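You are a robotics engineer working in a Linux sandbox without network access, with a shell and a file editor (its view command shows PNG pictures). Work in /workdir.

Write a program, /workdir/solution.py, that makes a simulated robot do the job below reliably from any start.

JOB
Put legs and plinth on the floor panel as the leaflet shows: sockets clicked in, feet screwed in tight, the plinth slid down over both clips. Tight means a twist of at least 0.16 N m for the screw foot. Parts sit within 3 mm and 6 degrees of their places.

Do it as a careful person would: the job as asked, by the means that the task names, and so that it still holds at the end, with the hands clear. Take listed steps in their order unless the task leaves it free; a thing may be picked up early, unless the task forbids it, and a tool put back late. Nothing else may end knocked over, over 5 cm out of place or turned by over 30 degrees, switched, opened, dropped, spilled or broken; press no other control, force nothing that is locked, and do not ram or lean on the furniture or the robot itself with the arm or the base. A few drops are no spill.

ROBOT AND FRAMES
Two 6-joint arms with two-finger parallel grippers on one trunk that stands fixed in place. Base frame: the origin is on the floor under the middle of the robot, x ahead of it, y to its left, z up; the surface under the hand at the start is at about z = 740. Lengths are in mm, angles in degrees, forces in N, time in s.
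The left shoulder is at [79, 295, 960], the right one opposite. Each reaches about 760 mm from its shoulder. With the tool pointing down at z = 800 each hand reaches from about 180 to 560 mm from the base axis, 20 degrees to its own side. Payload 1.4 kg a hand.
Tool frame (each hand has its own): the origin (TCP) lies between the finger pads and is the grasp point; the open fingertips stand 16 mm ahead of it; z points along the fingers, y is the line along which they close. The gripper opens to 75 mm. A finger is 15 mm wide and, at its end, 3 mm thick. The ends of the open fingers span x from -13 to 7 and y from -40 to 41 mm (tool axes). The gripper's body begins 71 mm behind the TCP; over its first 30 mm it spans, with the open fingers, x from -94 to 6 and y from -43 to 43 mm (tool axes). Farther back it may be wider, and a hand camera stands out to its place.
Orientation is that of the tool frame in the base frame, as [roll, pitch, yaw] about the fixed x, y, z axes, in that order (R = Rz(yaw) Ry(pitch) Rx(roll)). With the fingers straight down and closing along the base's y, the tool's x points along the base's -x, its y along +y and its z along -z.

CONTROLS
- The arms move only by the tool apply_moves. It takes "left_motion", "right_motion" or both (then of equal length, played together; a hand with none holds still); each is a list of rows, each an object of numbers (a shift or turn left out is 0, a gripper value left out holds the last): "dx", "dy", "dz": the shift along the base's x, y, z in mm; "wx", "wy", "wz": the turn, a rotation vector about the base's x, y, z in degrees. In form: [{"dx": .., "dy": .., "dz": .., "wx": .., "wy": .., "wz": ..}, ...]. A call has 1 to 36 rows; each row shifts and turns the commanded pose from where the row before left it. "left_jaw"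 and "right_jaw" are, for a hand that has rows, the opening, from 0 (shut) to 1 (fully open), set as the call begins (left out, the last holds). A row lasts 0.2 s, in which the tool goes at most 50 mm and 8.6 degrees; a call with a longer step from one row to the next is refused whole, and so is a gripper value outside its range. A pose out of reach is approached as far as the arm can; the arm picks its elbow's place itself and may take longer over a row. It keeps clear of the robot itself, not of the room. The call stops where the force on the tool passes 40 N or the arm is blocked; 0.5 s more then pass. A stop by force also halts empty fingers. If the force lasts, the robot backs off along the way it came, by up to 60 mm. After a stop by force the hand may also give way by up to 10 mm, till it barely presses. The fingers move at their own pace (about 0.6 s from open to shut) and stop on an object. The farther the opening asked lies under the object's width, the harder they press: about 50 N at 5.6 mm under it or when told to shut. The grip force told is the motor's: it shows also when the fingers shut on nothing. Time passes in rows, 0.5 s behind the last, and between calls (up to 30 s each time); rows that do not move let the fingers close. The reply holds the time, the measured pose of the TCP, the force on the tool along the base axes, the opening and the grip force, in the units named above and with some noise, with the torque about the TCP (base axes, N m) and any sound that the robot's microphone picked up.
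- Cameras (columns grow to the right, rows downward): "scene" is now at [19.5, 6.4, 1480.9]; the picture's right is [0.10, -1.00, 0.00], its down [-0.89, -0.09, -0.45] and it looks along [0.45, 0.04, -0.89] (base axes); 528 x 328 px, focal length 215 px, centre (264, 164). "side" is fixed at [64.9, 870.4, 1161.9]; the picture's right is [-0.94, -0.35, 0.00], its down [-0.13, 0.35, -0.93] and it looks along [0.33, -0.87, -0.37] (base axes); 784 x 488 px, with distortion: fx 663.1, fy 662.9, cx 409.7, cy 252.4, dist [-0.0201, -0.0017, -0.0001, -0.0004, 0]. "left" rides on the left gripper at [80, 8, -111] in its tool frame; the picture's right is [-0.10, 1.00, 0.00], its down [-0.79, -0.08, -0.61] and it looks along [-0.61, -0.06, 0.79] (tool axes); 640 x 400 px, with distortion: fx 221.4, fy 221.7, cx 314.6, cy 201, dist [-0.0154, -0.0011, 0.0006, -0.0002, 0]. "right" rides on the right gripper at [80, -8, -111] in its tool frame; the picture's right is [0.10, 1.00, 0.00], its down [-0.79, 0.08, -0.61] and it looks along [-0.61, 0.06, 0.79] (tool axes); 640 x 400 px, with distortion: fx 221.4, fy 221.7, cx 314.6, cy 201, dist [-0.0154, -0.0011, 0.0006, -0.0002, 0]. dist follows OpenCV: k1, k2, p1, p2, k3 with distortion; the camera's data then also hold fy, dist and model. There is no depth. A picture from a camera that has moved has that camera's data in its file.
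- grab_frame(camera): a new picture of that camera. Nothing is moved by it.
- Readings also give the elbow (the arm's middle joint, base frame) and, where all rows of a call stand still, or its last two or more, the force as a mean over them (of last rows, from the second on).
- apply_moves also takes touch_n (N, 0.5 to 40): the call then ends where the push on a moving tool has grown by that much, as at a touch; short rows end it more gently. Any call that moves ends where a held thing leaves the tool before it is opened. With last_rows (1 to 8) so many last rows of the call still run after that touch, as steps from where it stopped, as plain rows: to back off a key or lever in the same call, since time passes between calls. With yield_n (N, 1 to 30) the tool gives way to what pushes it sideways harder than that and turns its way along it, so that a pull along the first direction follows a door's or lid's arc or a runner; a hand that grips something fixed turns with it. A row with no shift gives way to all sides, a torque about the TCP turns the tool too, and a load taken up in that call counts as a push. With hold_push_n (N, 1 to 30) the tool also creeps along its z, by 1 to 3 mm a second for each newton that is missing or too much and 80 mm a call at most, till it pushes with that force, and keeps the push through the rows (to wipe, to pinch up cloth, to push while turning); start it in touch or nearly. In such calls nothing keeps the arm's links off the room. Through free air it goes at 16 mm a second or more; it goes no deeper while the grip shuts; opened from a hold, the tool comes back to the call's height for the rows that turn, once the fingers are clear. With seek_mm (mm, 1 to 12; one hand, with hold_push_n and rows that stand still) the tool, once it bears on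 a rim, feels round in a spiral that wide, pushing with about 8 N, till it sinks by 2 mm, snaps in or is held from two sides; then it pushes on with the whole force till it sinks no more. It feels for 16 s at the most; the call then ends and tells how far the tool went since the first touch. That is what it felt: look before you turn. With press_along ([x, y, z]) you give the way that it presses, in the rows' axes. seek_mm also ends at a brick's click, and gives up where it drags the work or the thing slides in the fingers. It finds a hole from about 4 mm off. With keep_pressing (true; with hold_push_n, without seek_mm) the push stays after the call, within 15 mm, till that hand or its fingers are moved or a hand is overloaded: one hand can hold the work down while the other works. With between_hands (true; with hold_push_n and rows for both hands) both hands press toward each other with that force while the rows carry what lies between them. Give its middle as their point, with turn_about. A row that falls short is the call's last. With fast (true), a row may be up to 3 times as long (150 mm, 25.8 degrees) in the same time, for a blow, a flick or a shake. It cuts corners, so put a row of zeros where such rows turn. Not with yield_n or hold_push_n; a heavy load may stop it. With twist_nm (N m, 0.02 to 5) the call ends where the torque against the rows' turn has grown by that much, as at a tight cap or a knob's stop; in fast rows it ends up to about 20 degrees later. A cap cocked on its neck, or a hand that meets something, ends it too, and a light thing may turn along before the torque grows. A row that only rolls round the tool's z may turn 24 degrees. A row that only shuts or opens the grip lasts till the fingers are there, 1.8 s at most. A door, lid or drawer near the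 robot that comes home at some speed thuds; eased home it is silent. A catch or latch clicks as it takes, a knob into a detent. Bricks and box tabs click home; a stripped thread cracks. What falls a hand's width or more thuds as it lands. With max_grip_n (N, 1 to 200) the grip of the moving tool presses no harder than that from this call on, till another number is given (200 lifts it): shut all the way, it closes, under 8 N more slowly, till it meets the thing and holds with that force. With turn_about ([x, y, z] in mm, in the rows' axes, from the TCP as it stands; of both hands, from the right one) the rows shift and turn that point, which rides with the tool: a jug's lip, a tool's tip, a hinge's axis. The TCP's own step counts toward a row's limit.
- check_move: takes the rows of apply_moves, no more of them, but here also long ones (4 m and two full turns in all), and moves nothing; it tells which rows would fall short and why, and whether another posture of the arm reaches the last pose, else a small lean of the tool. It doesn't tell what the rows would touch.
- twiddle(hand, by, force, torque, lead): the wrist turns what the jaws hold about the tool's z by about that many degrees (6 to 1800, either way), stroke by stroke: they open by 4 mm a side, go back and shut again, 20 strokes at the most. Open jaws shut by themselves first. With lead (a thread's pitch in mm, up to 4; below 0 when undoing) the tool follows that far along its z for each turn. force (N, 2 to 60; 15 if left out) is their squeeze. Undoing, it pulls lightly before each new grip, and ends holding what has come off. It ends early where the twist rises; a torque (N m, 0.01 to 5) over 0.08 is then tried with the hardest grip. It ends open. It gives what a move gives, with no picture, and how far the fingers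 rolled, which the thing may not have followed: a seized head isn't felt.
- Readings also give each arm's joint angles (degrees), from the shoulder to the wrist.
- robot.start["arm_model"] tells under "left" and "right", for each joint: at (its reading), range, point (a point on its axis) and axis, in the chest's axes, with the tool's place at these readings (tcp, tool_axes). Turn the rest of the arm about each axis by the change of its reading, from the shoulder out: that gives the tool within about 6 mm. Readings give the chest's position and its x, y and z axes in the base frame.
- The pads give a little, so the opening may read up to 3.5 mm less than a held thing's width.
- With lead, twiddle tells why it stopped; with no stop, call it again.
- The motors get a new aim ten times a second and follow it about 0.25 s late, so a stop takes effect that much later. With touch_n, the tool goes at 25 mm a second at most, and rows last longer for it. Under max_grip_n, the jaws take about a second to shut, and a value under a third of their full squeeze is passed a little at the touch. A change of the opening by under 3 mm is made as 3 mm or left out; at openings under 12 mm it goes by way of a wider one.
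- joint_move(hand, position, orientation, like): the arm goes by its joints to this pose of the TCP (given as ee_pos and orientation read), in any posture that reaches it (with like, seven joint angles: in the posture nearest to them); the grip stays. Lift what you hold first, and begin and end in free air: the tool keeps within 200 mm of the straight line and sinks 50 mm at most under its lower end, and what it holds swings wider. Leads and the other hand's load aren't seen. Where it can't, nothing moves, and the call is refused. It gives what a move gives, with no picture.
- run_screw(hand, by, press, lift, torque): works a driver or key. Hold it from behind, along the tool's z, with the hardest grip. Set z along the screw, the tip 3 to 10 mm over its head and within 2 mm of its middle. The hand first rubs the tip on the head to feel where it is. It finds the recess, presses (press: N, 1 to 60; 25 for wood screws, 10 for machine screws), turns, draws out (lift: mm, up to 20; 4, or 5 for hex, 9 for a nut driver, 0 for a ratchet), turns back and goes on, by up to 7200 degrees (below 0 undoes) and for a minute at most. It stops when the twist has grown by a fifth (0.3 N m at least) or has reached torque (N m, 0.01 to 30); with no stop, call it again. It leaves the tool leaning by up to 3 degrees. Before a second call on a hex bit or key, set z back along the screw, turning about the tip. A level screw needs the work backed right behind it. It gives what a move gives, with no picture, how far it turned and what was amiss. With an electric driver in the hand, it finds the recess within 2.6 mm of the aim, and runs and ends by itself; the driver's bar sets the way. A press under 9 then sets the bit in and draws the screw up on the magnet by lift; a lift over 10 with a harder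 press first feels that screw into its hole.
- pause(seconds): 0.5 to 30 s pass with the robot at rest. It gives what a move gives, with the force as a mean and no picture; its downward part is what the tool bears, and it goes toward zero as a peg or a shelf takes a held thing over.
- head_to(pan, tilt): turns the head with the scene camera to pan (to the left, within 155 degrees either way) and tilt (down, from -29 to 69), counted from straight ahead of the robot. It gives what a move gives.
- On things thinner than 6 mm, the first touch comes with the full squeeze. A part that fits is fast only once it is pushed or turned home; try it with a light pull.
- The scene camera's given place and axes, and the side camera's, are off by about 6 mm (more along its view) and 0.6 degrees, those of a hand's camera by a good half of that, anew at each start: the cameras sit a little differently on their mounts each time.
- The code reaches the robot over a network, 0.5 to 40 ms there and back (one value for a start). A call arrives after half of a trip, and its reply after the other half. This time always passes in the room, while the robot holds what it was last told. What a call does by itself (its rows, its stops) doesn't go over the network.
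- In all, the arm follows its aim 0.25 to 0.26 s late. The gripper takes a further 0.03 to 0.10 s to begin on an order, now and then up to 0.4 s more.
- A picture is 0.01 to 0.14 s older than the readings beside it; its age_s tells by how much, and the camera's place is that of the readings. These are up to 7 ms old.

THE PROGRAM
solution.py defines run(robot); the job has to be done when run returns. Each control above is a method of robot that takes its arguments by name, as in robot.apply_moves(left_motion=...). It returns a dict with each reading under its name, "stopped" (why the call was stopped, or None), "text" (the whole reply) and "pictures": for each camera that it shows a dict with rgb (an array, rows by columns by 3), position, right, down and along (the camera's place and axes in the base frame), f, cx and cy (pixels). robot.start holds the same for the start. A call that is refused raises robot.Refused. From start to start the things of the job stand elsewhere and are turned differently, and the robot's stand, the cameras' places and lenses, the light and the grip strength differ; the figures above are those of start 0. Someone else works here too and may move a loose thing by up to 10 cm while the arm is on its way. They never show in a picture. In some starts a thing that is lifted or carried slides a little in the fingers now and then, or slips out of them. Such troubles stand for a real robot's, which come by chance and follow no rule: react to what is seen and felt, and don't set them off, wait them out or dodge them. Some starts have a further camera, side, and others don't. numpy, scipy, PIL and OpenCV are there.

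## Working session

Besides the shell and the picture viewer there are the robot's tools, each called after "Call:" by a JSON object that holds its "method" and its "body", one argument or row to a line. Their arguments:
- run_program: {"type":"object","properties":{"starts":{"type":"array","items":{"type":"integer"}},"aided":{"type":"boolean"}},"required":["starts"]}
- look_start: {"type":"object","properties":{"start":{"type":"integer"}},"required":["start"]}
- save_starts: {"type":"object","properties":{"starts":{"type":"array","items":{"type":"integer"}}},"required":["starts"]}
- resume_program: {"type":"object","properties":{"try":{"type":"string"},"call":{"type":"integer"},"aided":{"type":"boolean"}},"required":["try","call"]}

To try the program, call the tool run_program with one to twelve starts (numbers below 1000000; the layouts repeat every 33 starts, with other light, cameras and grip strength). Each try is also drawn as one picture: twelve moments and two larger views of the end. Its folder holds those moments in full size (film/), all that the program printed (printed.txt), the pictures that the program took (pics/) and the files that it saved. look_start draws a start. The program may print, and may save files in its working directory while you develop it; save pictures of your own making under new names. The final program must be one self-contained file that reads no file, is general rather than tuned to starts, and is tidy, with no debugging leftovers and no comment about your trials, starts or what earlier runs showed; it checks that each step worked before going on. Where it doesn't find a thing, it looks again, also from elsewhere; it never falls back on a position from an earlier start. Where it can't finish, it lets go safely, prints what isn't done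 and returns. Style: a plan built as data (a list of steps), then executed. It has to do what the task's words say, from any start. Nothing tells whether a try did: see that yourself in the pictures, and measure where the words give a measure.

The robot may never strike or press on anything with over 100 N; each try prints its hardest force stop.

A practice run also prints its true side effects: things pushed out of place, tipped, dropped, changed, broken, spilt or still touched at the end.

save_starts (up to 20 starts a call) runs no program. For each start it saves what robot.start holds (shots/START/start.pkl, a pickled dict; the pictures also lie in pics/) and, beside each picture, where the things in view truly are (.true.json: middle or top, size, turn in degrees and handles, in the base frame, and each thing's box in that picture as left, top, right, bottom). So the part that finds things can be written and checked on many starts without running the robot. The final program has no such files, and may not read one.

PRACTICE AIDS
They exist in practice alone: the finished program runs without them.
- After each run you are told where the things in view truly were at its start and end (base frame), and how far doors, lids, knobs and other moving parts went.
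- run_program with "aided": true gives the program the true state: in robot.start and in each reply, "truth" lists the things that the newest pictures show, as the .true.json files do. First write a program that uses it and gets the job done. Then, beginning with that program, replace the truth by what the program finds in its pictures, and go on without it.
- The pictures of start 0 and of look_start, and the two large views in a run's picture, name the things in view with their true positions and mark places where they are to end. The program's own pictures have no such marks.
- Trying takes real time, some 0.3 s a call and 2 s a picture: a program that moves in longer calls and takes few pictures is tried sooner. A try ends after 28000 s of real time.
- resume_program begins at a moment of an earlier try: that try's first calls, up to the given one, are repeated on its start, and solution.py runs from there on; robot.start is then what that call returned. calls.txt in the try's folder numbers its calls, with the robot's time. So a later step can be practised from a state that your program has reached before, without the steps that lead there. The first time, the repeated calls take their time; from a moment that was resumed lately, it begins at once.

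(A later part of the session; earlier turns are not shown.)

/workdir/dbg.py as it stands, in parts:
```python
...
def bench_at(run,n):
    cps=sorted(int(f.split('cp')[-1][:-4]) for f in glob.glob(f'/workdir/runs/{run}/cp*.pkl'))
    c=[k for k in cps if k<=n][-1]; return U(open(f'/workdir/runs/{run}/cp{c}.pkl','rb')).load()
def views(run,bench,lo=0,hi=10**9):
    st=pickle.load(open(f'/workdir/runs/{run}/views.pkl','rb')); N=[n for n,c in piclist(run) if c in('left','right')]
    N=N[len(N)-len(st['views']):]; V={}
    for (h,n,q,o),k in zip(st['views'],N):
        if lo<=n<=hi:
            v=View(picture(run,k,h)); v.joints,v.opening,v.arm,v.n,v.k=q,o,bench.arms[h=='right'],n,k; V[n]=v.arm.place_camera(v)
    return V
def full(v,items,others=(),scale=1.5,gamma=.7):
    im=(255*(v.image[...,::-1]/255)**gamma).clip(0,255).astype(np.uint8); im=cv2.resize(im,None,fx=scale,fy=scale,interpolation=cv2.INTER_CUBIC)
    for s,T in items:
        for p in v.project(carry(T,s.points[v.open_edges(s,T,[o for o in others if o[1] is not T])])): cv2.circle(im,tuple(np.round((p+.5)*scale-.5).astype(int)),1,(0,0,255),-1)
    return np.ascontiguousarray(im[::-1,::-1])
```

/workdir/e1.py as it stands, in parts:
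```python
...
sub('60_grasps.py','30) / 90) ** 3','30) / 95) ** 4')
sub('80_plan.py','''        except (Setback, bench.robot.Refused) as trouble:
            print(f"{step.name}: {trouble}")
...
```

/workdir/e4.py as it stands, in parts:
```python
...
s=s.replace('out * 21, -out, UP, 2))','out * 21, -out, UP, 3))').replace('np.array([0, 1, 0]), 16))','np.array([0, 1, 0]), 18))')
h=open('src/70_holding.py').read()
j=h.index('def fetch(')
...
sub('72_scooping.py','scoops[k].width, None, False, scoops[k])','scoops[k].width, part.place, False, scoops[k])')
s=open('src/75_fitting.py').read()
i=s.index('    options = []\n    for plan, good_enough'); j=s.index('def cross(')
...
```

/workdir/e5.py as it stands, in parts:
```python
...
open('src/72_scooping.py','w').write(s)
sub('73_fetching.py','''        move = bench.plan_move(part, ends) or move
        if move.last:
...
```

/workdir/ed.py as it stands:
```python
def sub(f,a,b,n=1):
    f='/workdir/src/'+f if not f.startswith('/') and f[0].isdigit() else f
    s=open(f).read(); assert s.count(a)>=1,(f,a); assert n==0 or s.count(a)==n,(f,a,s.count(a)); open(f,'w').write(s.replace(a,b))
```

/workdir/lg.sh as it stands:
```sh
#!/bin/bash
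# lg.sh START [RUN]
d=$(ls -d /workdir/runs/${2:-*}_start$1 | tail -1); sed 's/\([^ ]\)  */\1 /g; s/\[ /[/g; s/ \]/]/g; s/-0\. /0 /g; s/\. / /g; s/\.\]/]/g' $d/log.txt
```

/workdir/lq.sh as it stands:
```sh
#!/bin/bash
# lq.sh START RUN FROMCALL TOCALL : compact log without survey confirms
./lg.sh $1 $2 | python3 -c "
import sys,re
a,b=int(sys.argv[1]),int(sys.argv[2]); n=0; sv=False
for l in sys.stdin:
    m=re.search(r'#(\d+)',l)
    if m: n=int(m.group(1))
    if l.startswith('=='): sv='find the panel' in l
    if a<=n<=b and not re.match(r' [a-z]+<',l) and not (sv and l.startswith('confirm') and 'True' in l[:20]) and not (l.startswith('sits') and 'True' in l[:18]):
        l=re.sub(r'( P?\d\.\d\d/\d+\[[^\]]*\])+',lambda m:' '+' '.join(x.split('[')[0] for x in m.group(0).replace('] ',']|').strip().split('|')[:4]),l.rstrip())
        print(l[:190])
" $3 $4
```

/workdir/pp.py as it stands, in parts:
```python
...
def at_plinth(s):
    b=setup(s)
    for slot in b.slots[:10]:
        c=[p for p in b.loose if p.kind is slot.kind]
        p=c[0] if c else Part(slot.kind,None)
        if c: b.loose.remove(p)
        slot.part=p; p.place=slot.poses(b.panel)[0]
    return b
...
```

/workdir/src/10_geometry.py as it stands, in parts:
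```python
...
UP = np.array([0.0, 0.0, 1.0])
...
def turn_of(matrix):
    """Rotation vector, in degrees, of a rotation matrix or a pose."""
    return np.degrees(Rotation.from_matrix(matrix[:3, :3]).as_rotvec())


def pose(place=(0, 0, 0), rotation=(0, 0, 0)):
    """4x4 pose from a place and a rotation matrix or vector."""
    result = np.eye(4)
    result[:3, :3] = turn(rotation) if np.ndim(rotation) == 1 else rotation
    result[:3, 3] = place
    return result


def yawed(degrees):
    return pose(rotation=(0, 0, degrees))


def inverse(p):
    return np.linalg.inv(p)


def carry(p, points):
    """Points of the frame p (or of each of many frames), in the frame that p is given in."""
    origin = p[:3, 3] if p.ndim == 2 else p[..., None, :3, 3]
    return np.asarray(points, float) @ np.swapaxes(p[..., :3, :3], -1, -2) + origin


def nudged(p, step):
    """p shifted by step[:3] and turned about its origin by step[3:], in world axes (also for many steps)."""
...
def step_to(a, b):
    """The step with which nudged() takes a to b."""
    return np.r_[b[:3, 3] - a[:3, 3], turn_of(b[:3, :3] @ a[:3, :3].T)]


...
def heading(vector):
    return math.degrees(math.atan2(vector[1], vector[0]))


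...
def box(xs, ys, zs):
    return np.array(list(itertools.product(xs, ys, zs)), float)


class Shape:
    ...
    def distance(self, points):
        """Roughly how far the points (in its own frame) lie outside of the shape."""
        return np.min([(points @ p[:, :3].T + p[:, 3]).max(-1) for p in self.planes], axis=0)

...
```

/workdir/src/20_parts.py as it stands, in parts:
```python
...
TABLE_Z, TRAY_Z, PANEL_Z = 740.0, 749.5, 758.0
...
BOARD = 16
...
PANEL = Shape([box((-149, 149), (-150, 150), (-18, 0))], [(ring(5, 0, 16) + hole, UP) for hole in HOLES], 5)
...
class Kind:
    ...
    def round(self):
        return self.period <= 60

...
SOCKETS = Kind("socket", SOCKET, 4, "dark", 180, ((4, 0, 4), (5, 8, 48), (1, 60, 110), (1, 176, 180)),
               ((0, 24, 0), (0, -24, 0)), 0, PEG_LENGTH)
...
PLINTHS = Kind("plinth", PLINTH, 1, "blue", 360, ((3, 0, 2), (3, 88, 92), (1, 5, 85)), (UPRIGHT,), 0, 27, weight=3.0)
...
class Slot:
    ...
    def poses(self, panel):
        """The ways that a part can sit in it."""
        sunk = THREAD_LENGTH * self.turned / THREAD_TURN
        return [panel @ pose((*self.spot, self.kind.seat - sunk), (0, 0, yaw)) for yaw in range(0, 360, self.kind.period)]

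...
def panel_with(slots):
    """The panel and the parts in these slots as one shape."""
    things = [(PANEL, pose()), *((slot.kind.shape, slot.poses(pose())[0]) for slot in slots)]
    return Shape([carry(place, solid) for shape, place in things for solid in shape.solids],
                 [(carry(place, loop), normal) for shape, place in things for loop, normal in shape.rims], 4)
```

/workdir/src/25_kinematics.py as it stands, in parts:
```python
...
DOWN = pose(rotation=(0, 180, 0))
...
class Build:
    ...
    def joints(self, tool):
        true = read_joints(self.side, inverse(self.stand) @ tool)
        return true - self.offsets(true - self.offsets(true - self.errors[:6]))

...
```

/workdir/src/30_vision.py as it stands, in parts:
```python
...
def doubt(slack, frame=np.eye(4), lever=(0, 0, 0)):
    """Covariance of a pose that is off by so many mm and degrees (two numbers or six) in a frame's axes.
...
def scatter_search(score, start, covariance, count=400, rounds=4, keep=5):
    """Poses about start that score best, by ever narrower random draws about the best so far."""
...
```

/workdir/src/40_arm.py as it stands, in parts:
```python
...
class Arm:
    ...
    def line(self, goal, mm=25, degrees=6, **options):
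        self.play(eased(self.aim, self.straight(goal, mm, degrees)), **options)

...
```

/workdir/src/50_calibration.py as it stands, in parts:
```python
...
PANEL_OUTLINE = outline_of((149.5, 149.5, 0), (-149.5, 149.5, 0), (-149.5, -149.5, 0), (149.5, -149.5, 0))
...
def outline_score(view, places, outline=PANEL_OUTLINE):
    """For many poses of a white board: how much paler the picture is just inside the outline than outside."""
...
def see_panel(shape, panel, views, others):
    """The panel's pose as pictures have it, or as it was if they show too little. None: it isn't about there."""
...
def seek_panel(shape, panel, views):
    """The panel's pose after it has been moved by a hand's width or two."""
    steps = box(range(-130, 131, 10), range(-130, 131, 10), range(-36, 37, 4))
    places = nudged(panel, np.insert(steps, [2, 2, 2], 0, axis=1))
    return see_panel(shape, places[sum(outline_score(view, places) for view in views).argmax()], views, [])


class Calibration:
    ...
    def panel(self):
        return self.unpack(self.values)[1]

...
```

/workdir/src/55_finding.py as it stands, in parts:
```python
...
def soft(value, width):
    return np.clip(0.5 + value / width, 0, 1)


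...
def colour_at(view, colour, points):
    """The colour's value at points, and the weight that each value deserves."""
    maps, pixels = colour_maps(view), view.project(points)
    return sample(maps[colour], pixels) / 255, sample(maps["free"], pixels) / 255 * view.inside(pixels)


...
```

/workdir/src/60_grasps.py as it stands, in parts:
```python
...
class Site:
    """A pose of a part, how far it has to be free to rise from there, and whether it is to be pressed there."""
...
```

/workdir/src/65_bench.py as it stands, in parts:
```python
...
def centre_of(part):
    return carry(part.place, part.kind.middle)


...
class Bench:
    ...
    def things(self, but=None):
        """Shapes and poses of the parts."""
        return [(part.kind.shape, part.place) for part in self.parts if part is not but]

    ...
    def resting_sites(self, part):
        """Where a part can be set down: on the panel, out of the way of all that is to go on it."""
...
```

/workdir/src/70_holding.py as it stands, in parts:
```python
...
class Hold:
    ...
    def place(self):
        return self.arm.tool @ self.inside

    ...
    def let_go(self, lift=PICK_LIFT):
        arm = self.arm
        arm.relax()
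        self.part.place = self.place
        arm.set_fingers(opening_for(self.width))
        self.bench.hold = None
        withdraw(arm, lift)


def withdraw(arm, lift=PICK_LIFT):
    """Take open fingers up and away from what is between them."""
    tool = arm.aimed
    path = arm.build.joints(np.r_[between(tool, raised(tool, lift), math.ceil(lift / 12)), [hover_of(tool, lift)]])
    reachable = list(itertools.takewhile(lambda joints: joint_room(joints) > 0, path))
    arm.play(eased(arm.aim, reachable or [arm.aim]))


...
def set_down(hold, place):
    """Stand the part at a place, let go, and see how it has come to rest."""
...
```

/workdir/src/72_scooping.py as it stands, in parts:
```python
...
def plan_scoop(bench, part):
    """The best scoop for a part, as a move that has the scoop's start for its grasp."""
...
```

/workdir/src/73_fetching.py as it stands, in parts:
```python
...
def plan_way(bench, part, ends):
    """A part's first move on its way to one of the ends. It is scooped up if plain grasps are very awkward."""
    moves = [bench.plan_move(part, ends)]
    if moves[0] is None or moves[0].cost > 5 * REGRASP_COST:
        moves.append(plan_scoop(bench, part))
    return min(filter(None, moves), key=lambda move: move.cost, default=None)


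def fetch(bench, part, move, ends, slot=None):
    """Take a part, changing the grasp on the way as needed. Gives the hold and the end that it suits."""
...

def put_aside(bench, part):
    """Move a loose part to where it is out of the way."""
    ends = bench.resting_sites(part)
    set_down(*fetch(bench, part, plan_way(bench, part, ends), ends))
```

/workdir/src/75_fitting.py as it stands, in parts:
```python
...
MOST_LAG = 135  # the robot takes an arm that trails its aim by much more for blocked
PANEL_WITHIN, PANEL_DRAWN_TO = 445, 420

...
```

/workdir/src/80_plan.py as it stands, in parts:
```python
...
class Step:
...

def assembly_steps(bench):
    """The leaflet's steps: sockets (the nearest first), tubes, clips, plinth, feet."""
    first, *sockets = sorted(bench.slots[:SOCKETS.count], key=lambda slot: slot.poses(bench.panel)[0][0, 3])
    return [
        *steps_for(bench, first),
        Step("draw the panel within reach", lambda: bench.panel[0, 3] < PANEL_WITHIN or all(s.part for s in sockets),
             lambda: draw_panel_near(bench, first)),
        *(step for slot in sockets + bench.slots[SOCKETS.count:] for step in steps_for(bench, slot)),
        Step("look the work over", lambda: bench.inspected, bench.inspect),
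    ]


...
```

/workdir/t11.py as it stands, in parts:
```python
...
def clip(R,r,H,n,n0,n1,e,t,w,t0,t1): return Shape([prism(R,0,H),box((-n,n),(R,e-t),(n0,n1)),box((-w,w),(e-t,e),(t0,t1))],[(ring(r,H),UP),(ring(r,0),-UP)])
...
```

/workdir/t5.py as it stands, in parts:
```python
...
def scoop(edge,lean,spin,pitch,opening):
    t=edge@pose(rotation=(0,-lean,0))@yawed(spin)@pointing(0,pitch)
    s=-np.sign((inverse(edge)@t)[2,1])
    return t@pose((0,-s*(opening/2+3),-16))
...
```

```bash
cd /workdir && cat > pp2.py <<'EOF'
from pp import *
b=at_plinth(11); p=[p for p in b.loose if p.kind is PLINTHS][0]; P=p.place.copy(); c=centre_of(p)
for dyaw in (0,-10,-25):
  for dx in (0,-50,-100,-150,-200):
    p.place=pose(c+(dx,0,0))@yawed(dyaw)@pose(-c)@P
    m=plan_scoop(b,p)
    print(dyaw,dx,None if m is None else f'{m.cost:.1f} swing {m.scoop.swing} edge {m.scoop.edge} pitch {turn_of(m.scoop.grasp@DOWN).round()} q{m.arm.build.joints(p.place@m.grasp).round()}')
EOF
python3 pp2.py; cat pe_out.txt | tail -n +17
```

```text
0 0 40.5 swing 40 edge [-60  -9 100] pitch [  0. -45.   0.] q[-46.  76.  44.  66.  28. -41.]
0 -50 33.3 swing 40 edge [  0  -9 100] pitch [  0. -45.   0.] q[-45.  74.  49.  61.  28. -38.]
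0 -100 29.7 swing 40 edge [  0  -9 100] pitch [  0. -42.   0.] q[-49.  70.  57.  68.  31. -49.]
0 -150 29.6 swing 40 edge [  0  -9 100] pitch [  0. -42.   0.] q[-53.  65.  69.  69.  32. -58.]
0 -200 31.6 swing 40 edge [ 20  -9 100] pitch [  0. -42.   0.] q[-56.  61.  76.  69.  34. -63.]
-10 0 28.8 swing 40 edge [  0  -9 100] pitch [  0. -39.   0.] q[-42.  75.  46.  50.  31. -20.]
-10 -50 27.3 swing 40 edge [  0  -9 100] pitch [  0. -36.   0.] q[-45.  70.  55.  56.  32. -31.]
-10 -100 26.3 swing 40 edge [  0  -9 100] pitch [  0. -33.   0.] q[-49.  66.  63.  63.  35. -42.]
-10 -150 26.4 swing 40 edge [  0  -9 100] pitch [  0. -33.   0.] q[-54.  61.  74.  64.  36. -50.]
-10 -200 26.6 swing 40 edge [  0  -9 100] pitch [  0. -33.   0.] q[-59.  57.  82.  66.  38. -59.]
-25 0 25.1 swing 40 edge [  0  -9 100] pitch [  0. -24.   0.] q[-41.  74.  46.  54.  37. -15.]
-25 -50 23.7 swing 40 edge [  0  -9 100] pitch [  0. -21.   0.] q[-45.  68.  57.  58.  38. -24.]
-25 -100 23.0 swing 40 edge [  0  -9 100] pitch [  0. -18.   0.] q[-49.  65.  65.  63.  40. -33.]
-25 -150 23.0 swing 40 edge [  0  -9 100] pitch [  0. -18.   0.] q[-54.  59.  76.  63.  41. -41.]
-25 -200 23.1 swing 40 edge [  0  -9 100] pitch [  0. -18.   0.] q[-59.  56.  85.  64.  44. -49.]
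15 (33s) weak []
16 (44s) weak []
17 (41s) weak [0.95]
19 (52s) weak [0.85]
20 (42s) weak [0.89]
```

```bash
cd /workdir && python3 - <<'EOF'
from ed import sub
sub('70_holding.py', '''        self.bench.hold = None
        withdraw(arm, lift)
''', '''        self.bench.hold = None
        if self.part.kind is PLINTHS:  # it topples at a touch
            arm.line(arm.aimed @ pose((0, 0, -15)), 5)
        withdraw(arm, lift)
''')
sub('73_fetching.py', '''def put_aside(bench, part):
    """Move a loose part to where it is out of the way."""
    ends = bench.resting_sites(part)
    set_down(*fetch(bench, part, plan_way(bench, part, ends), ends))
''', '''def put_aside(bench, part, ends=None):
    """Move a loose part to where it is out of the way."""
    ends = ends or bench.resting_sites(part)
    set_down(*fetch(bench, part, plan_way(bench, part, ends), ends))


def sites_under(bench, part):
    """Where a lying plinth can stand on the patch of table that it covers."""
    ridge = carry(part.place, (0, BOARD / 2, 50 - np.clip(250 * part.place[2, 2], -25, 25)))
    middle = pose((*ridge[:2], TABLE_Z), (0, 0, heading(part.place[:, 0])))
    return [Site(middle @ yawed(yaw) @ pose((0, -BOARD / 2, 0))) for yaw in (0, 180)]
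''')
sub('80_plan.py', '''def assembly_steps(bench):
    """The leaflet's steps: sockets (the nearest first), tubes, clips, plinth, feet."""
    first, *sockets = sorted(bench.slots[:SOCKETS.count], key=lambda slot: slot.poses(bench.panel)[0][0, 3])
    return [
''', '''def preparing_steps(bench):
    """A plinth that lies rails up can only be had by its rails. It is stood up while the empty panel gives room."""
    def plinths(test):
        begun = any(slot.part for slot in bench.slots)
        return [part for part in bench.loose if part.kind is PLINTHS and test(part) and not begun]

    def rails_up():
        return plinths(lambda part: part.place[2, 1] < -0.8)

    def on_panel():
        return plinths(lambda part: PANEL.distance(carry(inverse(bench.panel), centre_of(part) * (1, 1, 0) + UP * PANEL_Z)) < 20)

    table = [site for part in rails_up() for site in sites_under(bench, part)]
    return [
        Step("stand the plinth up", lambda: not rails_up(), lambda: put_aside(bench, rails_up()[0]), needed=False),
        Step("take the plinth off the panel", lambda: not on_panel(), lambda: put_aside(bench, on_panel()[0], table)),
    ] if table else []


def assembly_steps(bench):
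    """The leaflet's steps: sockets (the nearest first), tubes, clips, plinth, feet."""
    first, *sockets = sorted(bench.slots[:SOCKETS.count], key=lambda slot: slot.poses(bench.panel)[0][0, 3])
    return [
        *preparing_steps(bench),
''')
sub('80_plan.py', ''', lambda: put_aside(bench, rails_up()[0]), needed=False),''', ''', lambda: put_aside(bench, rails_up()[0])),''')
sub('75_fitting.py', '''PANEL_WITHIN, PANEL_DRAWN_TO = 445, 420''', '''PANEL_WITHIN, PANEL_DRAWN_TO = 445, 405''')
EOF
cat src/30_vision.py src/50_calibration.py; cat pe_out.txt | tail -n +21
```

```text
# ---------------------------------------------------------------- vision

VIEW_SLACK = 1.0  # px by which pictures from different postures are likely to disagree
CHANCE_SUPPORT = 0.25


def sample(image, pixels):
    """Bilinear values of an image at an array of pixel places."""
    flat = pixels.reshape(-1, 2).astype(np.float32)
    count = len(flat)
    flat = np.resize(flat, (count // 1024 + 1, 1024, 2))
    values = cv2.remap(image, flat, None, cv2.INTER_LINEAR, borderMode=cv2.BORDER_REPLICATE)
    return values.reshape(-1, *image.shape[2:])[:count].reshape(*pixels.shape[:-1], *image.shape[2:])


class View:
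    """One picture with its camera, and the things that stand in the way of its view."""

    def __init__(self, picture):
        self.image = cv2.GaussianBlur(picture["rgb"].astype(np.float32), (0, 0), 0.6)
        self.focal = np.array([picture["f"], picture.get("fy", picture["f"])])
        self.centre = np.array([picture["cx"], picture["cy"]])
        self.radial = np.array(picture.get("dist", (0, 0)))[:2]
        self.skew = np.array(picture.get("dist", (0, 0, 0, 0)))[2:4]
        left, _, right = np.linalg.svd(np.array([picture[k] for k in ("right", "down", "along")]).T)
        self.stated = pose(picture["position"], left @ right)
        self.camera = self.stated
        self.covers = []

    def project(self, points):
        local = (points - self.camera[:3, 3]) @ self.camera[:3, :3]
        flat = np.clip(local[..., :2] / np.maximum(local[..., 2:], 1.0), -3, 3)
        square = (flat ** 2).sum(-1, keepdims=True)
        bent = flat * (1 + self.radial[0] * square + self.radial[1] * square ** 2)
        bent += 2 * flat * (flat @ self.skew[::-1])[..., None] + square * self.skew[::-1]
        return bent * self.focal + self.centre

    def inside(self, pixels, border=3):
        size = np.array(self.image.shape[1::-1])
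        return ((pixels > border) & (pixels < size - 1 - border)).all(-1)

    def hidden(self, points, others=()):
        hidden = np.zeros(len(points), bool)
        for shape, place in [*self.covers, *others]:
            back = inverse(place)
            hidden |= shape.hides(carry(back, points), carry(back, self.camera[:3, 3]), 1.0)
        return hidden

    def open_edges(self, shape, place, others=()):
        """Indices of the shape's edge points that this picture should show."""
        chosen = shape.edges_from(carry(inverse(place), self.camera[:3, 3]))
        points = carry(place, shape.points[chosen])
        shown = self.inside(self.project(points))
        return chosen[shown][~self.hidden(points[shown], others)]

    def match_edges(self, shape, place, chosen, reach, shift):
        """For edge points, drawn with a shift (px): the offset to the picture's nearest edge, its strength (0 to 1),
        how the offset changes with a step of the pose and with the shift, and the points' weights."""
        points = carry(place, shape.points[chosen])
        pixels = self.project(points)
        along = self.project(points + shape.tangents[chosen] @ place[:3, :3].T) - pixels
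        weights = np.minimum(1, np.linalg.norm(along, axis=1) * shape.lengths[chosen] / 3)
        along = unit(along)
        across = along[:, ::-1] * (1, -1)
        offsets = np.arange(-reach - 1, reach + 1.1, 0.5)
        grid = (pixels + shift)[:, None] + offsets[:, None] * across[:, None]
        profile = sum(sample(self.image, grid + s * along[:, None]) for s in (-1.5, 0, 1.5)) / 3
        slope = np.linalg.norm(profile[:, 2:] - profile[:, :-2], axis=2)
        level = np.minimum(profile[:, 2:-2].mean(2), 110)
        slope, left, right, offsets = slope[:, 1:-1], slope[:, :-2], slope[:, 2:], offsets[2:-2]
        strength = slope ** 2 / (slope ** 2 + (3 + 0.06 * level) ** 2)
        strength *= (slope >= left) & (slope > right)
        best = (np.arange(len(points)), (strength * np.exp(-0.7 * (offsets / reach) ** 2)).argmax(1))
        bend = np.maximum(2 * slope[best] - left[best] - right[best], 1e-3)
        found = offsets[best[1]] + np.clip(0.25 * (right[best] - left[best]) / bend, -0.25, 0.25)
        push = np.stack([((self.project(points + axis) - pixels) * across).sum(1) for axis in np.eye(3)], 1)
        jacobian = np.c_[push, np.radians(np.cross(points - place[:3, 3], push))]
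        return found, strength[best], jacobian, across, weights


@dataclass
class Fit:
    """support: the share of the edges in view that are matched; seen: how many these are."""

    place: np.ndarray
    support: float
    information: np.ndarray
    seen: float

    def evidence(self, usual):
        """The support, where edges that are hidden, of the usual amount, count as chance matches."""
        return CHANCE_SUPPORT + (self.support - CHANCE_SUPPORT) * min(self.seen / usual, 1.3)


def doubt(slack, frame=np.eye(4), lever=(0, 0, 0)):
    """Covariance of a pose that is off by so many mm and degrees (two numbers or six) in a frame's axes.

    lever: from the point that it turns about to its origin."""
    axes = np.kron(np.eye(2), frame[:3, :3])
    axes[:3, 3:] = np.radians(np.cross(frame[:3, :3].T, lever)).T
    return axes * np.repeat(slack, 6 // len(slack)) ** 2.0 @ axes.T


def fit_edges(shape, start, views, slack=(10, 10), reaches=(6, 5, 4, 3, 2, 2), others=(), anchor=None, edges=None):
    """Move a shape till its edges lie on those in the pictures.

    slack: how far it is likely to lie from anchor or start (see doubt), or a covariance."""
    anchor = start if anchor is None else anchor
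    prior = np.eye(6 + 2 * len(views)) / (VIEW_SLACK if len(views) > 1 else 0.01) ** 2
    prior[:6, :6] = np.linalg.inv(slack if np.ndim(slack) == 2 else doubt(slack))
    place, shifts = start, np.zeros((len(views), 2))
    for index, reach in enumerate(reaches):
        if index % 3 == 0:
            shown = edges or [view.open_edges(shape, place, others) for view in views]
        matches = [view.match_edges(shape, place, some, reach, shift)
                   for view, some, shift in zip(views, shown, shifts) if len(some)]
        if not matches:
            return Fit(start, 0.0, np.zeros((6, 6)), 0.0)
        found, strength, jacobian, across, weights = (np.concatenate(m) for m in zip(*matches))
        owners = np.repeat(np.eye(len(views)), [len(some) for some in shown], axis=0)
        jacobian = np.c_[jacobian, (owners[..., None] * across[:, None]).reshape(len(found), -1)]
        step, pull = np.zeros(len(prior)), prior @ np.r_[step_to(place, anchor), -shifts.ravel()]
        for scale in (0.5, 0.3, 0.2):
            miss = (found - jacobian @ step) / (scale * reach)
            trust = weights * strength / (1 + miss ** 2) ** 1.5
            information = jacobian.T * trust @ jacobian
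            step = np.linalg.solve(information + prior, jacobian.T @ (trust * found) + pull)
        place, shifts = nudged(place, step[:6]), shifts + step[6:].reshape(-1, 2)
    support = weights @ (strength * np.exp(-((found - jacobian @ step) / 0.8) ** 2)) / weights.sum()
    return Fit(place, support, information[:6, :6], weights.sum())


def locate(shape, guess, views, covariance, others=(), tries=30):
    """The best of many fits that start from all about a guess."""
    weight = np.linalg.inv(covariance)
    edges = [view.open_edges(shape, guess, others) for view in views]
    steps = np.random.default_rng(0).multivariate_normal(np.zeros(6), covariance, tries)
    fits = [fit_edges(shape, start, views, covariance, (5, 4, 3, 2), anchor=guess, edges=edges)
            for start in [guess, *nudged(guess, steps)]]
    usual = max(fits[0].seen, 30)

    def merit(fit):
        step = step_to(guess, fit.place)
        return fit.evidence(usual) - 0.004 * step @ weight @ step

    fits = sorted(fits, key=merit)[-3:]
    return max((fit_edges(shape, f.place, views, covariance, (3, 2, 2, 2), others, guess) for f in fits), key=merit)


def scatter_search(score, start, covariance, count=400, rounds=4, keep=5):
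    """Poses about start that score best, by ever narrower random draws about the best so far."""
    random = np.random.default_rng(0)
    steps = np.zeros((1, 6))
    for level in range(rounds):
        draws = random.multivariate_normal(np.zeros(6), covariance * 0.25 ** level, count)
        steps = np.r_[steps, steps[np.arange(count) % len(steps)] + draws]
        steps = steps[np.argsort(-score(nudged(start, steps)))[:max(keep, count // 12 // 2 ** level)]]
    return nudged(start, steps[:keep])
# ---------------------------------------------------------------- the panel as a yardstick


def outline_of(*corners):
    """Points along the sides of a rectangle, and the directions that lead out of it there."""
    a, b = np.array(corners, float), np.roll(corners, 1, axis=0)
    points = np.concatenate([a + (b - a) * share for share in np.linspace(0.05, 0.95, 9)])
    return points, np.tile(unit((a + b) / 2 - a.mean(0)), (9, 1))


PANEL_OUTLINE = outline_of((149.5, 149.5, 0), (-149.5, 149.5, 0), (-149.5, -149.5, 0), (149.5, -149.5, 0))
LEAFLET_OUTLINE = outline_of((0, 215, 0), (0, -215, 0), (165, -215, 262), (165, 215, 262))
PANEL_MARKS = np.r_[HOLES, PANEL_OUTLINE[0].reshape(9, 4, 3)[::2].reshape(-1, 3)]


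def brightness(view, points):
    """Logarithm of the blue value, in which the white panel stands out most from wood."""
    pixels = view.project(points)
    return np.where(view.inside(pixels), np.log(sample(view.image, pixels)[..., 2] + 5), np.nan)


def outline_score(view, places, outline=PANEL_OUTLINE):
    """For many poses of a white board: how much paler the picture is just inside the outline than outside."""
    border, outward = outline
    outside = brightness(view, carry(places, border + 20 * outward))
    score = 0
    for inset in (4, 14):
        contrast = brightness(view, carry(places, border - inset * outward)) - outside
        score = score + np.nan_to_num(np.clip(contrast, -0.1, 0.2)).mean(-1) / 0.4
    return score


def level_poses(xs, ys, z, yaws):
    spots = box(xs, ys, (z,))
    return np.concatenate([shifted(np.tile(yawed(yaw), (len(spots), 1, 1)), spots) for yaw in yaws])


def hole_score(view, places):
    """For one or many panel poses: how dark the picture is where they have the holes."""
    around = brightness(view, carry(places, (HOLES[:, None] + ring(11, 0, 6)).reshape(-1, 3)))
    around = np.sort(around.reshape(*around.shape[:-1], len(HOLES), 6))[..., 1]
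    return np.nan_to_num(np.clip(around - brightness(view, carry(places, HOLES)), 0, 0.4)).mean(-1) / 0.4


def find_panel(view):
    """The panel's pose in the head camera's picture, but for quarter turns."""
    places = level_poses(range(260, 700, 10), range(-260, 270, 10), PANEL_Z, range(-45, 45, 5))
    scores = outline_score(view, places)
    fits = [fit_edges(PANEL, places[k], [view], (10, 10, 0.1, 0.1, 0.1, 5), (3, 3, 2)) for k in np.argsort(-scores)[:5]]
    best = max(fits, key=lambda fit: fit.support)
    return best.place if scores.max() > 0.45 and best.support > 0.25 else None


def find_leaflet(view, panel):
    """The pose of the leaflet, which stands behind the panel, in the head camera's picture."""
    x, y, _ = panel[:3, 3]
    places = level_poses(x + np.arange(190, 500, 8), y + np.arange(-260, 261, 8), TABLE_Z, range(-30, 31, 3))
    scores = outline_score(view, places, LEAFLET_OUTLINE)
    return places[scores.argmax()] if scores.max() > 0.3 else None


def see_panel(shape, panel, views, others):
    """The panel's pose as pictures have it, or as it was if they show too little. None: it isn't about there."""
    for spread, tries in ((1, 12), (3, 40)):
        fit = locate(shape, panel, views, doubt((3 * spread, 3 * spread, 2, 0.4, 0.4, spread)), others, tries)
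        if fit.support > 0.55:
            break
    if fit.support > 0.42 and fit.seen > 20:
        return fit.place
    return panel if fit.seen < 200 else None


def seek_panel(shape, panel, views):
    """The panel's pose after it has been moved by a hand's width or two."""
    steps = box(range(-130, 131, 10), range(-130, 131, 10), range(-36, 37, 4))
    places = nudged(panel, np.insert(steps, [2, 2, 2], 0, axis=1))
    return see_panel(shape, places[sum(outline_score(view, places) for view in views).argmax()], views, [])


class Calibration:
    """Finds both arms' errors, and the panel's place, from hand pictures of the panel."""

    def __init__(self, arms, panel):
        self.arms, self.first_panel, self.sightings = arms, panel, []
        self.spread = np.r_[Build.SPREAD, Build.SPREAD, 8, 8, 2]
        self.values = np.zeros(len(self.spread))
        self.covariance = np.diag(self.spread ** 2)
        self.random = np.random.default_rng(0)

    def unpack(self, values):
        x, y, yaw = values[-3:]
        builds = {arm: arm.build.with_errors(errors) for arm, errors in zip(self.arms, np.split(values[:-3], 2))}
        return builds, nudged(self.first_panel, np.array([x, y, 0, 0, 0, yaw]))

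    @property
    def panel(self):
        return self.unpack(self.values)[1]

    def sight(self, view):
        """Fit the panel in a hand picture, from wherever the errors not yet known may have put it."""
        draws = map(self.unpack, self.random.multivariate_normal(self.values, self.covariance, 60))
        steps = [step_to(self.panel, view.camera @ inverse(builds[view.arm].camera(view.joints)) @ panel)
                 for builds, panel in draws]
        covariance = 2 * np.cov(np.transpose(steps)) + np.diag([3, 3, 3, 0.5, 0.5, 0.5]) ** 2
        options = []
        for quarter in map(yawed, range(0, 360, 360 if self.sightings else 90)):
            starts = scatter_search(lambda places: outline_score(view, places) + hole_score(view, places),
                                    self.panel @ quarter, covariance, 800)
            for start in starts[::2]:
                fit = fit_edges(PANEL, start, [view], (20, 6), (6, 4, 3, 2, 2, 2))
                options.append((fit.support + hole_score(view, fit.place), len(options), fit, quarter))
        merit, _, fit, quarter = max(options)
        if fit.support < 0.5 or fit.seen < 80 or merit < (0.9 if self.sightings else 1.3):
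            return None
        self.first_panel = self.first_panel @ quarter
        return fit

    def add(self, view):
        fit = self.sight(view)
        if fit:
            spread = np.linalg.inv(fit.information + 1e-3 * np.eye(6)) + np.diag([0.3] * 3 + [0.08] * 3) ** 2
            self.sightings.append((view, view.camera, fit.place, np.linalg.cholesky(np.linalg.inv(spread)).T))
            self.solve()
        return fit

    def misfit(self, values):
        builds, panel = self.unpack(values)
        misses = [weight @ step_to(place, camera @ inverse(builds[view.arm].camera(view.joints)) @ panel)
                  for view, camera, place, weight in self.sightings]
        return np.concatenate([*misses, values / self.spread])

    def solve(self):
        result = least_squares(self.misfit, self.values, loss="cauchy", f_scale=3, x_scale=self.spread, max_nfev=8)
        self.values, self.covariance = result.x, np.linalg.inv(result.jac.T @ result.jac)
        for arm, build in self.unpack(self.values)[0].items():
            arm.build = build
20 (42s) weak [0.89]
23 (47s) weak [0.87]
24 (39s) weak [0.97]
```

```bash
cd /workdir && ./lq.sh 32 027 570 640 | cut -c1-220 | head -40; ls runs/027_start32 | tr '\n' ' ' | cut -c1-600; cat pe_out.txt | tail -n +24
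```

```text
 turn #589 False yaw -54 z827.2 tcp [461.8 158 878.1] F[1 0.2 0.5] T-0.01 (150s)
SETBACK foot 1 didn't get tight
== find the panel and the parts #596 t=1002.7 real=1705
free_hands( ) #596
SETBACK the floor panel wasn't found again
== find the panel and the parts #609 t=1036.2 real=1841
free_hands( ) #609
SETBACK the floor panel wasn't found again
== find the panel and the parts #624 t=1088.4 real=2039
free_hands( ) #624
SETBACK the floor panel wasn't found again
== find the panel and the parts #638 t=1140.0 real=2256
free_hands( ) #638
SETBACK the floor panel wasn't found again
calls.txt cp416.pkl cp596.pkl cp609.pkl cp624.pkl cp638.pkl cp652.pkl cp666.pkl cp680.pkl film film.png log.txt pics printed.txt solution.py trace.txt views.pkl 
28 (32s) weak []
```

```bash
cd /workdir && cat > sp.py <<'EOF'
from dbg import *
run='027_start32'; b=bench_at(run,596); V=list(views(run,b,596,609).values()); print(len(V))
for sl in b.slots:
    for k,d in dict(turned=0,doubts=0).items():
        if not hasattr(sl,k): setattr(sl,k,d)
t=time.time(); print(b.panel[:3,3],heading(b.panel[:,0]))
seen=see_panel(PANEL,b.panel,V,b.things()); print('see',seen is not None,time.time()-t)
shape=panel_with(tuple(s for s in b.slots if s.part))
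steps = box(range(-130, 131, 10), range(-130, 131, 10), range(-36, 37, 4))
places = nudged(b.panel, np.insert(steps, [2, 2, 2], 0, axis=1))
sc=sum(outline_score(v, places) for v in V); 
for k in np.argsort(-sc)[:5]: print(steps[k],sc[k])
seen=seek_panel(shape,b.panel,V); print(None if seen is None else step_to(b.panel,seen),time.time()-t)
P=seen if seen is not None else places[sc.argmax()]
mos([full(v,[(shape,P)],scale=.8) for v in V],3)
EOF
python3 sp.py
```

```text
6
[368.96  49.4  758.  ] -89.92338935712206
see False 2.864288806915283
[-120.  100.  -32.] 2.530507
[-130.  100.  -28.] 2.3837802
[-130.  110.  -32.] 2.3571486
[-130.  110.  -28.] 2.3241067
[-90.  80. -32.] 2.3057027
None 32.251240968704224
```

View /workdir/v/a.png

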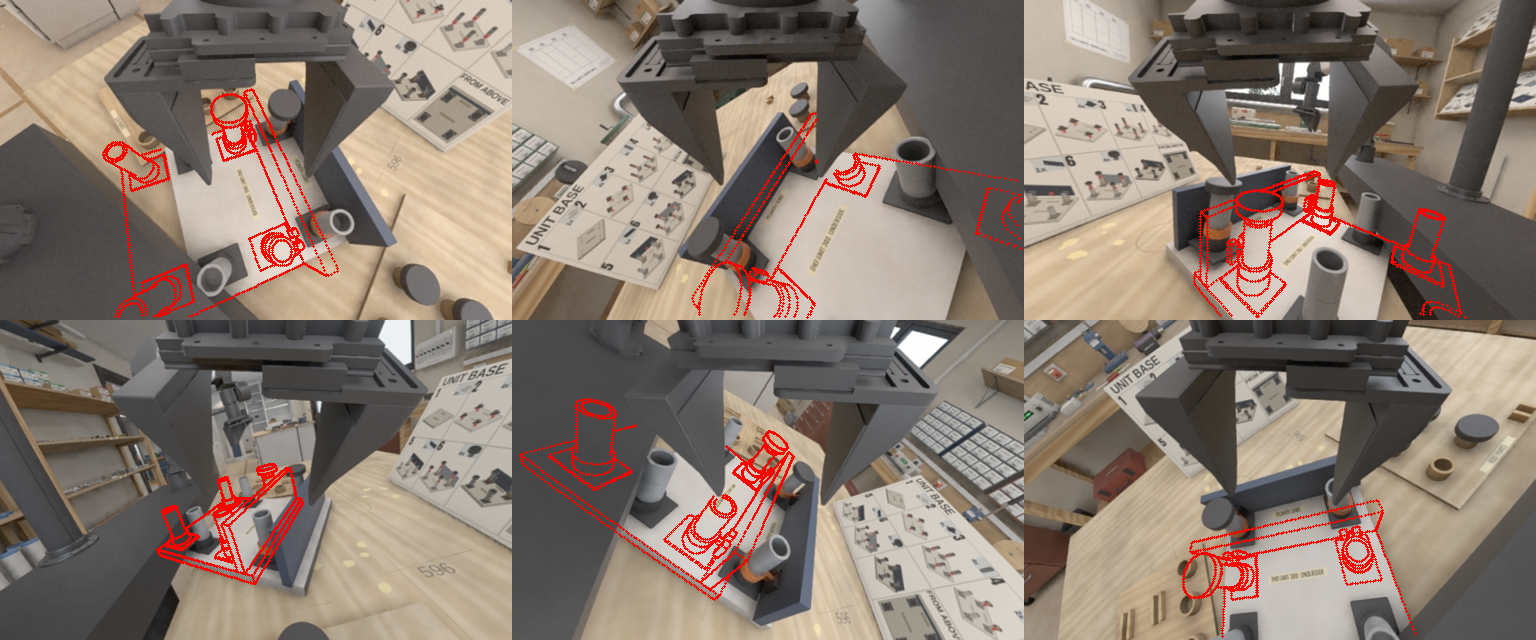

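```bash
cd /workdir && cat src/55_finding.py; cat pe_out.txt | tail -n +24
```

```text
# ---------------------------------------------------------------- finding loose parts


def soft(value, width):
    return np.clip(0.5 + value / width, 0, 1)


def panel_white(views, panel):
    points = carry(panel, box(range(-120, 121, 20), range(-120, 121, 20), (0,)))
    values = [sample(v.image, v.project(points))[v.inside(v.project(points)) & ~v.hidden(points)] for v in views]
    return np.median(np.concatenate(values), axis=0)


def colour_maps(view):
    """How much each pixel has each kind's colour (0 to 255), and where the hand isn't in the way."""
    if not hasattr(view, "maps"):
        red, green, blue = np.moveaxis(np.log((view.image + 8) / (view.arm.white + 8)), 2, 0)
        blueness = cv2.GaussianBlur(blue - red, (0, 0), 1.0)
        neutral = soft(blueness + 0.17 - 0.06 * np.minimum(green + 0.8, 0), 0.12) * soft(0.3 - blueness, 0.15)
        free = np.ones(green.shape, np.float32)
        shape, tool = view.covers[0]
        for solid in shape.solids:
            cv2.fillConvexPoly(free, cv2.convexHull(view.project(carry(tool, solid)).round().astype(np.int32)), 0)
        maps = {
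            "dark": neutral * soft(-0.85 - green, 0.3),
            "grey": neutral * soft(3 * blueness.clip(0) - green - 0.33, 0.15) * (0.5 + 0.5 * soft(green + 1.2, 0.3)),
            "blue": soft(blueness - 0.1, 0.12) * soft(-0.4 - green, 0.2),
            "orange": soft(red - green - 0.45, 0.15) * soft(-blueness - 0.7, 0.25),
            "free": cv2.erode(free, np.ones((7, 7), np.uint8), borderValue=0),
        }
        view.maps = {name: (255 * values).astype(np.uint8) for name, values in maps.items()}
    return view.maps


def colour_at(view, colour, points):
    """The colour's value at points, and the weight that each value deserves."""
    maps, pixels = colour_maps(view), view.project(points)
    return sample(maps[colour], pixels) / 255, sample(maps["free"], pixels) / 255 * view.inside(pixels)


def colour_peaks(colour, views, leaflet):
    """Spots over the table that have the colour from all sides, the strongest first."""
    axes = np.arange(180, leaflet[0, 3] + 20, 7), np.arange(-640, 660, 7), np.arange(TABLE_Z + 7, 850, 14)
    points = np.stack(np.meshgrid(*axes, indexing="ij"), -1)
    total, weight = np.zeros(points.shape[:3]), np.full(points.shape[:3], 0.15)
    for view in views:
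        value, free = colour_at(view, colour, points)
        sight = points - view.camera[:3, 3]
        free *= (300 / np.linalg.norm(sight, axis=-1)) ** 2
        misled = view.hidden((points + 3 * sight)[value > 0.2], [(LEAFLET, leaflet), (BASE_PLATE, pose())])
        free[value > 0.2] *= np.where(misled, 0.1, 1)
        total, weight = total + value * free, weight + free
    filled = ndimage.gaussian_filter((total / weight) ** 3, (1.3, 1.3, 0.5))
    column = filled.max(2)
    peaks = np.argwhere((column == ndimage.maximum_filter(column, 7)) & (column > 0.1))
    peaks = sorted(map(tuple, peaks), key=lambda peak: -column[peak])
    return [points[peak][filled[peak].argmax()] for peak in peaks]


def best_views(kind, views, point, others=()):
    """The nearest views that show what lies about a point."""
    reach, count = (90, 9) if kind is PLINTHS else (18, 5)
    around = point + prism(reach, -8, 8, 5)
    merits = [np.mean(colour_at(view, "free", around)[1] * ~view.hidden(around, others)) ** 1.5
              / np.linalg.norm(view.camera[:3, 3] - point) for view in views]
    return [views[k] for k in np.argsort(merits)[::-1][:count] if merits[k] > 0]


def contour_score(kind, places, views, band):
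    """For many poses: how well the kind's colour lies just inside the outline and not outside."""
    shape = kind.shape
    points, first, second = (a[::3] for a in (shape.points, shape.first, shape.second))
    total, weight = np.zeros(len(places)), np.full(len(places), 3.0)
    for view in views:
        eyes = carry(inverse(places), [view.camera[:3, 3]])[:, 0]
        facing = [eyes @ normals.T > (points * normals).sum(1) for normals in (first, second)]
        which, edge = np.nonzero(facing[0] ^ facing[1])
        outward = unit(np.cross(points[edge] - eyes[which], shape.tangents[::3][edge]))
        outward *= band * np.sign((outward * (first + second)[edge]).sum(1))[:, None]
        pairs = carry(places[which], np.stack([points[edge] - 0.7 * outward, points[edge] + outward], 1))
        values, free = colour_at(view, kind.colour, pairs)
        free = free.min(1) * shape.lengths[::3][edge]
        total += np.bincount(which, free * (values[:, 0] - 0.6 * values[:, 1]), len(places))
        weight += np.bincount(which, 0.8 * free + 0.2 * shape.lengths[::3][edge], len(places))
    return total / weight


def lowest(kind, places):
    return carry(places, kind.shape.corners)[..., 2].min(-1)


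def resting_poses(kind, spot, count):
    """Random poses in which a part of the kind could rest about a spot."""
    random = np.random.default_rng(0)
    shares, least, greatest = np.array(kind.rests, float).T
    rest = random.choice(len(shares), count, p=shares / shares.sum())
    spin = random.choice((0, 180), count) if kind is PLINTHS else random.uniform(0, 360, count)
    angles = np.c_[random.uniform(0, 360, count), random.uniform(least[rest], greatest[rest]), spin]
    places = np.tile(np.eye(4), (count, 1, 1))
    places[:, :3, :3] = Rotation.from_euler("ZXZ", angles, True).as_matrix()
    reach = np.ptp(kind.shape.corners, axis=0) / 5
    places[:, :3, 3] = spot - places[:, :3, :3] @ kind.middle
    places[:, :3, 3] += (places[:, :3, :3] @ random.normal(0, reach, (count, 3))[..., None])[..., 0]
    places[:, 2, 3] += random.choice((TABLE_Z, TRAY_Z, TRAY_Z, PANEL_Z), count) - lowest(kind, places)
    return places


def rail_evidence(place, views, others):
    """Above zero if the plinth's dark rails show where this pose has them, below if blue board does."""
    rails = box((-115, -95, 95, 115), (-7,), (27, 36, 45))
    total, weight = 0.0, 2.0
    for view in views:
        frontal = unit(view.camera[:3, 3] - carry(place, rails)) @ -place[:3, 1]
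        (on, free), (beside, also_free) = (colour_at(view, "blue", carry(place, points)) for points in
                                           (rails, rails * (0.62, 0, 1)))
        trust = np.maximum(frontal - 0.15, 0) * free * also_free * beside * ~view.hidden(carry(place, rails), others)
        total, weight = total + trust @ (beside - on - 0.25), weight + trust.sum()
    return total / weight


def tab_evidence(place, views, others):
    """Above zero if a clip's tab shows where this pose has it, below if something else does."""
    tab = np.r_[box((-8, -4, 0, 4, 8), (TAB_END - 1.5,), (3, 7, 11)), box((-1.5, 1.5), (25, 28, 31), (7,))]
    total = 0.0
    for view in views:
        points = carry(place, tab)
        value, free = colour_at(view, "orange", points)
        eye = carry(inverse(place), view.camera[:3, 3])
        apart = ~CLIP_RING.hides(2 * tab - eye, eye, 1.5) & ~view.hidden(points, others)
        total += (free * apart) @ (value - 0.4)
    return total / len(tab) / math.sqrt(len(views))


def turned_alikes(kind, place, views, others):
    """Poses that differ from this one by a turn about the part's axis, which its outline hardly shows."""
    yaws = {SOCKETS: (45, 90, 135), TUBES: (-20, 20)}.get(kind, ())
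    if kind is CLIPS:
        evidence = np.array([tab_evidence(place @ yawed(yaw), views, others) for yaw in range(0, 360, 8)])
        peaks = np.flatnonzero(evidence == ndimage.maximum_filter1d(evidence, 5, mode="wrap"))
        yaws = 8 * peaks[np.argsort(-evidence[peaks])[:3]]
    return [place @ yawed(yaw) for yaw in yaws]


def look_alikes(kind, place, views, others):
    """Other poses of a part that fill about the same room as this one."""
    flips = {TUBES: [(180, 0, 0)], PLINTHS: [(180, 0, 0), (0, 180, 0), (0, 0, 180)]}.get(kind, ())
    centre = pose((0, BOARD / 2 * (kind is PLINTHS), kind.middle[2]))
    flipped = [place @ centre @ pose(rotation=flip) @ inverse(centre) for flip in flips]
    return flipped + turned_alikes(kind, place, views, others)


def likeliest(kind, fits, views, others, favour=0.0):
    """The best of some fits of look-alikes, with a favour to the first."""
    usual = max(30, *(fit.seen for fit in fits))

    def merit(fit):
        value = fit.evidence(usual) + favour * (fit is fits[0])
        if kind is PLINTHS:
            outward = np.sign(fit.place[1, 3]) * fit.place[1, 2]  # the way that it is likely to have fallen
            value += rail_evidence(fit.place, views, others) - 0.1 * (fit.place[2, 2] < -0.5) + 0.03 * outward
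        return value + (0.5 * tab_evidence(fit.place, views, others) if kind is CLIPS else 0)

    return max(fits, key=merit)


def fit_near(kind, spot, views, others):
    """The best fit of a part of the kind about a spot, and its merit by edges and colour."""
    views = best_views(kind, views, spot, others)
    size = np.ptp(kind.shape.corners, axis=0).max()
    random = np.random.default_rng(0)
    places = resting_poses(kind, spot, 1200)
    for level, keep in enumerate((40, 20, 10, 6)):
        scores = contour_score(kind, places, views, size / 12 * 0.75 ** level + 1)
        scores -= np.clip(np.abs(lowest(kind, places) - TRAY_Z) - 11, 0, None) / 40
        places = places[np.argsort(-scores)[:keep]]
        if scores.max() < 0.2:
            return places[0], 0.0
        if keep > 6:
            steps = random.normal(0, np.repeat([size / 16 + 1, 700 / size], 3) * 0.55 ** level, (400, 6))
            centred = places[np.arange(400) % keep] @ pose(kind.middle)
            places = np.r_[places, nudged(centred, steps) @ pose(-kind.middle)]

    def merit(fit):
        return fit.support + contour_score(kind, fit.place[None], views, 3)[0] + 0.12 * (kind is PLINTHS)

    def fitted(starts, reaches):
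        return [fit_edges(kind.shape, start, views, (8, 12), reaches, others) for start in starts]

    best = max(fitted(places, (5, 4, 3, 3)), key=merit)
    if kind is PLINTHS:
        best = max(fitted([best.place @ pose((x, 0, 0)) for x in range(-48, 49, 8)], (4, 3, 2)), key=merit)
    best = likeliest(kind, fitted([best.place, *look_alikes(kind, best.place, views, others)], (4, 3, 3)), views, others)
    best, = fitted([best.place], (3, 2, 2))
    return best.place, merit(best)


def overlap(kind, place, obstacles):
    """The share of a part's edges that would lie inside other things."""
    points = carry(place, kind.shape.points[::4])
    return np.mean(gaps(points[:, None], obstacles) < 0.5)


def find_parts(wanted, views, panel, leaflet, known):
    """(merit, part) for loose parts apart from the known things, at most so many of each kind as wanted says."""
    known = [(LEAFLET, leaflet), *known]
    found, sure, lacking = [], list(known), dict(wanted)
    for colour in ("dark", "blue", "orange", "grey"):
        kinds = [kind for kind in wanted if kind.colour == colour]
        spots = colour_peaks(colour, views, leaflet) if kinds else ()
        unexplained = (spot for spot in spots if gaps(spot[None, None], sure)[0] > 3)
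        for spot in itertools.islice(unexplained, 2 * sum(wanted[kind] for kind in kinds) + 4):
            fits = [(kind, *fit_near(kind, spot, views, [(PANEL, panel), *sure])) for kind in kinds]
            found += [(merit, Part(kind, place)) for kind, place, merit in fits]
            kind, place, merit = max(fits, key=lambda fit: fit[2])
            if merit > 1.05:
                sure.append((kind.shape, place))
                lacking[kind] -= 1
            if all(lacking[kind] <= 0 for kind in kinds):
                break
    chosen = []
    for merit, part in sorted(found, key=lambda entry: -entry[0]):
        taken = [*known, *((other.kind.shape, other.place) for _, other in chosen)]
        needed = sum(other.kind is part.kind for _, other in chosen) < wanted[part.kind]
        if merit > 0.45 and needed and overlap(part.kind, part.place, taken) < 0.1:
            chosen.append((merit, part))
    return chosen
28 (32s) weak []
29 (35s) weak [0.95]
30 (57s) weak []
   BAD tube [722. 287. 758.] d[17. -0.  2.] tilt 88/90 dy0 m0.96
32 (55s) weak []
```

```bash
cd /workdir && python3 - <<'EOF'
from ed import sub
sub('55_finding.py', '''            "blue": soft(''', '''            "white": soft(0.16 - np.abs(blueness), 0.1) * soft(green + 0.45, 0.2),
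            "blue": soft(''')
sub('50_calibration.py', '''def seek_panel(shape, panel, views):
    """The panel's pose after it has been moved by a hand's width or two."""
    steps = box(range(-130, 131, 10), range(-130, 131, 10), range(-36, 37, 4))
    places = nudged(panel, np.insert(steps, [2, 2, 2], 0, axis=1))
    return see_panel(shape, places[sum(outline_score(view, places) for view in views).argmax()], views, [])


''', '')
sub('55_finding.py', '''def colour_peaks(''', '''def seek_panel(shape, panel, views):
    """The panel's pose after it has been moved by a hand's width or two."""
    border, outward = PANEL_OUTLINE
    points = np.r_[border - 8 * outward, border - 40 * outward, border + 14 * outward]
    signs = np.repeat((1, 0.5, -1), len(border))

    def score(places):
        return sum(np.multiply(*colour_at(view, "white", carry(places, points))) @ signs for view in views)

    rough = scatter_search(score, panel, doubt((55, 55, 0.1, 0.1, 0.1, 22)), 1500, 5, 1)[0]
    return see_panel(shape, rough, views, [])


def colour_peaks(''')
EOF
cat > sp.py <<'EOF'
from dbg import *
run='027_start32'; b=bench_at(run,596); V=list(views(run,b,596,609).values()); print(len(V))
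for sl in b.slots:
    for k,d in dict(turned=0,doubts=0).items():
        if not hasattr(sl,k): setattr(sl,k,d)
t=time.time()
shape=panel_with(tuple(s for s in b.slots if s.part))
seen=seek_panel(shape,b.panel,V); print(None if seen is None else step_to(b.panel,seen),time.time()-t)
P=seen if seen is not None else b.panel
mos([full(v,[(shape,P)],scale=.6) for v in V],3)
EOF
python3 sp.py
```

```text
6
None 11.15316104888916
```

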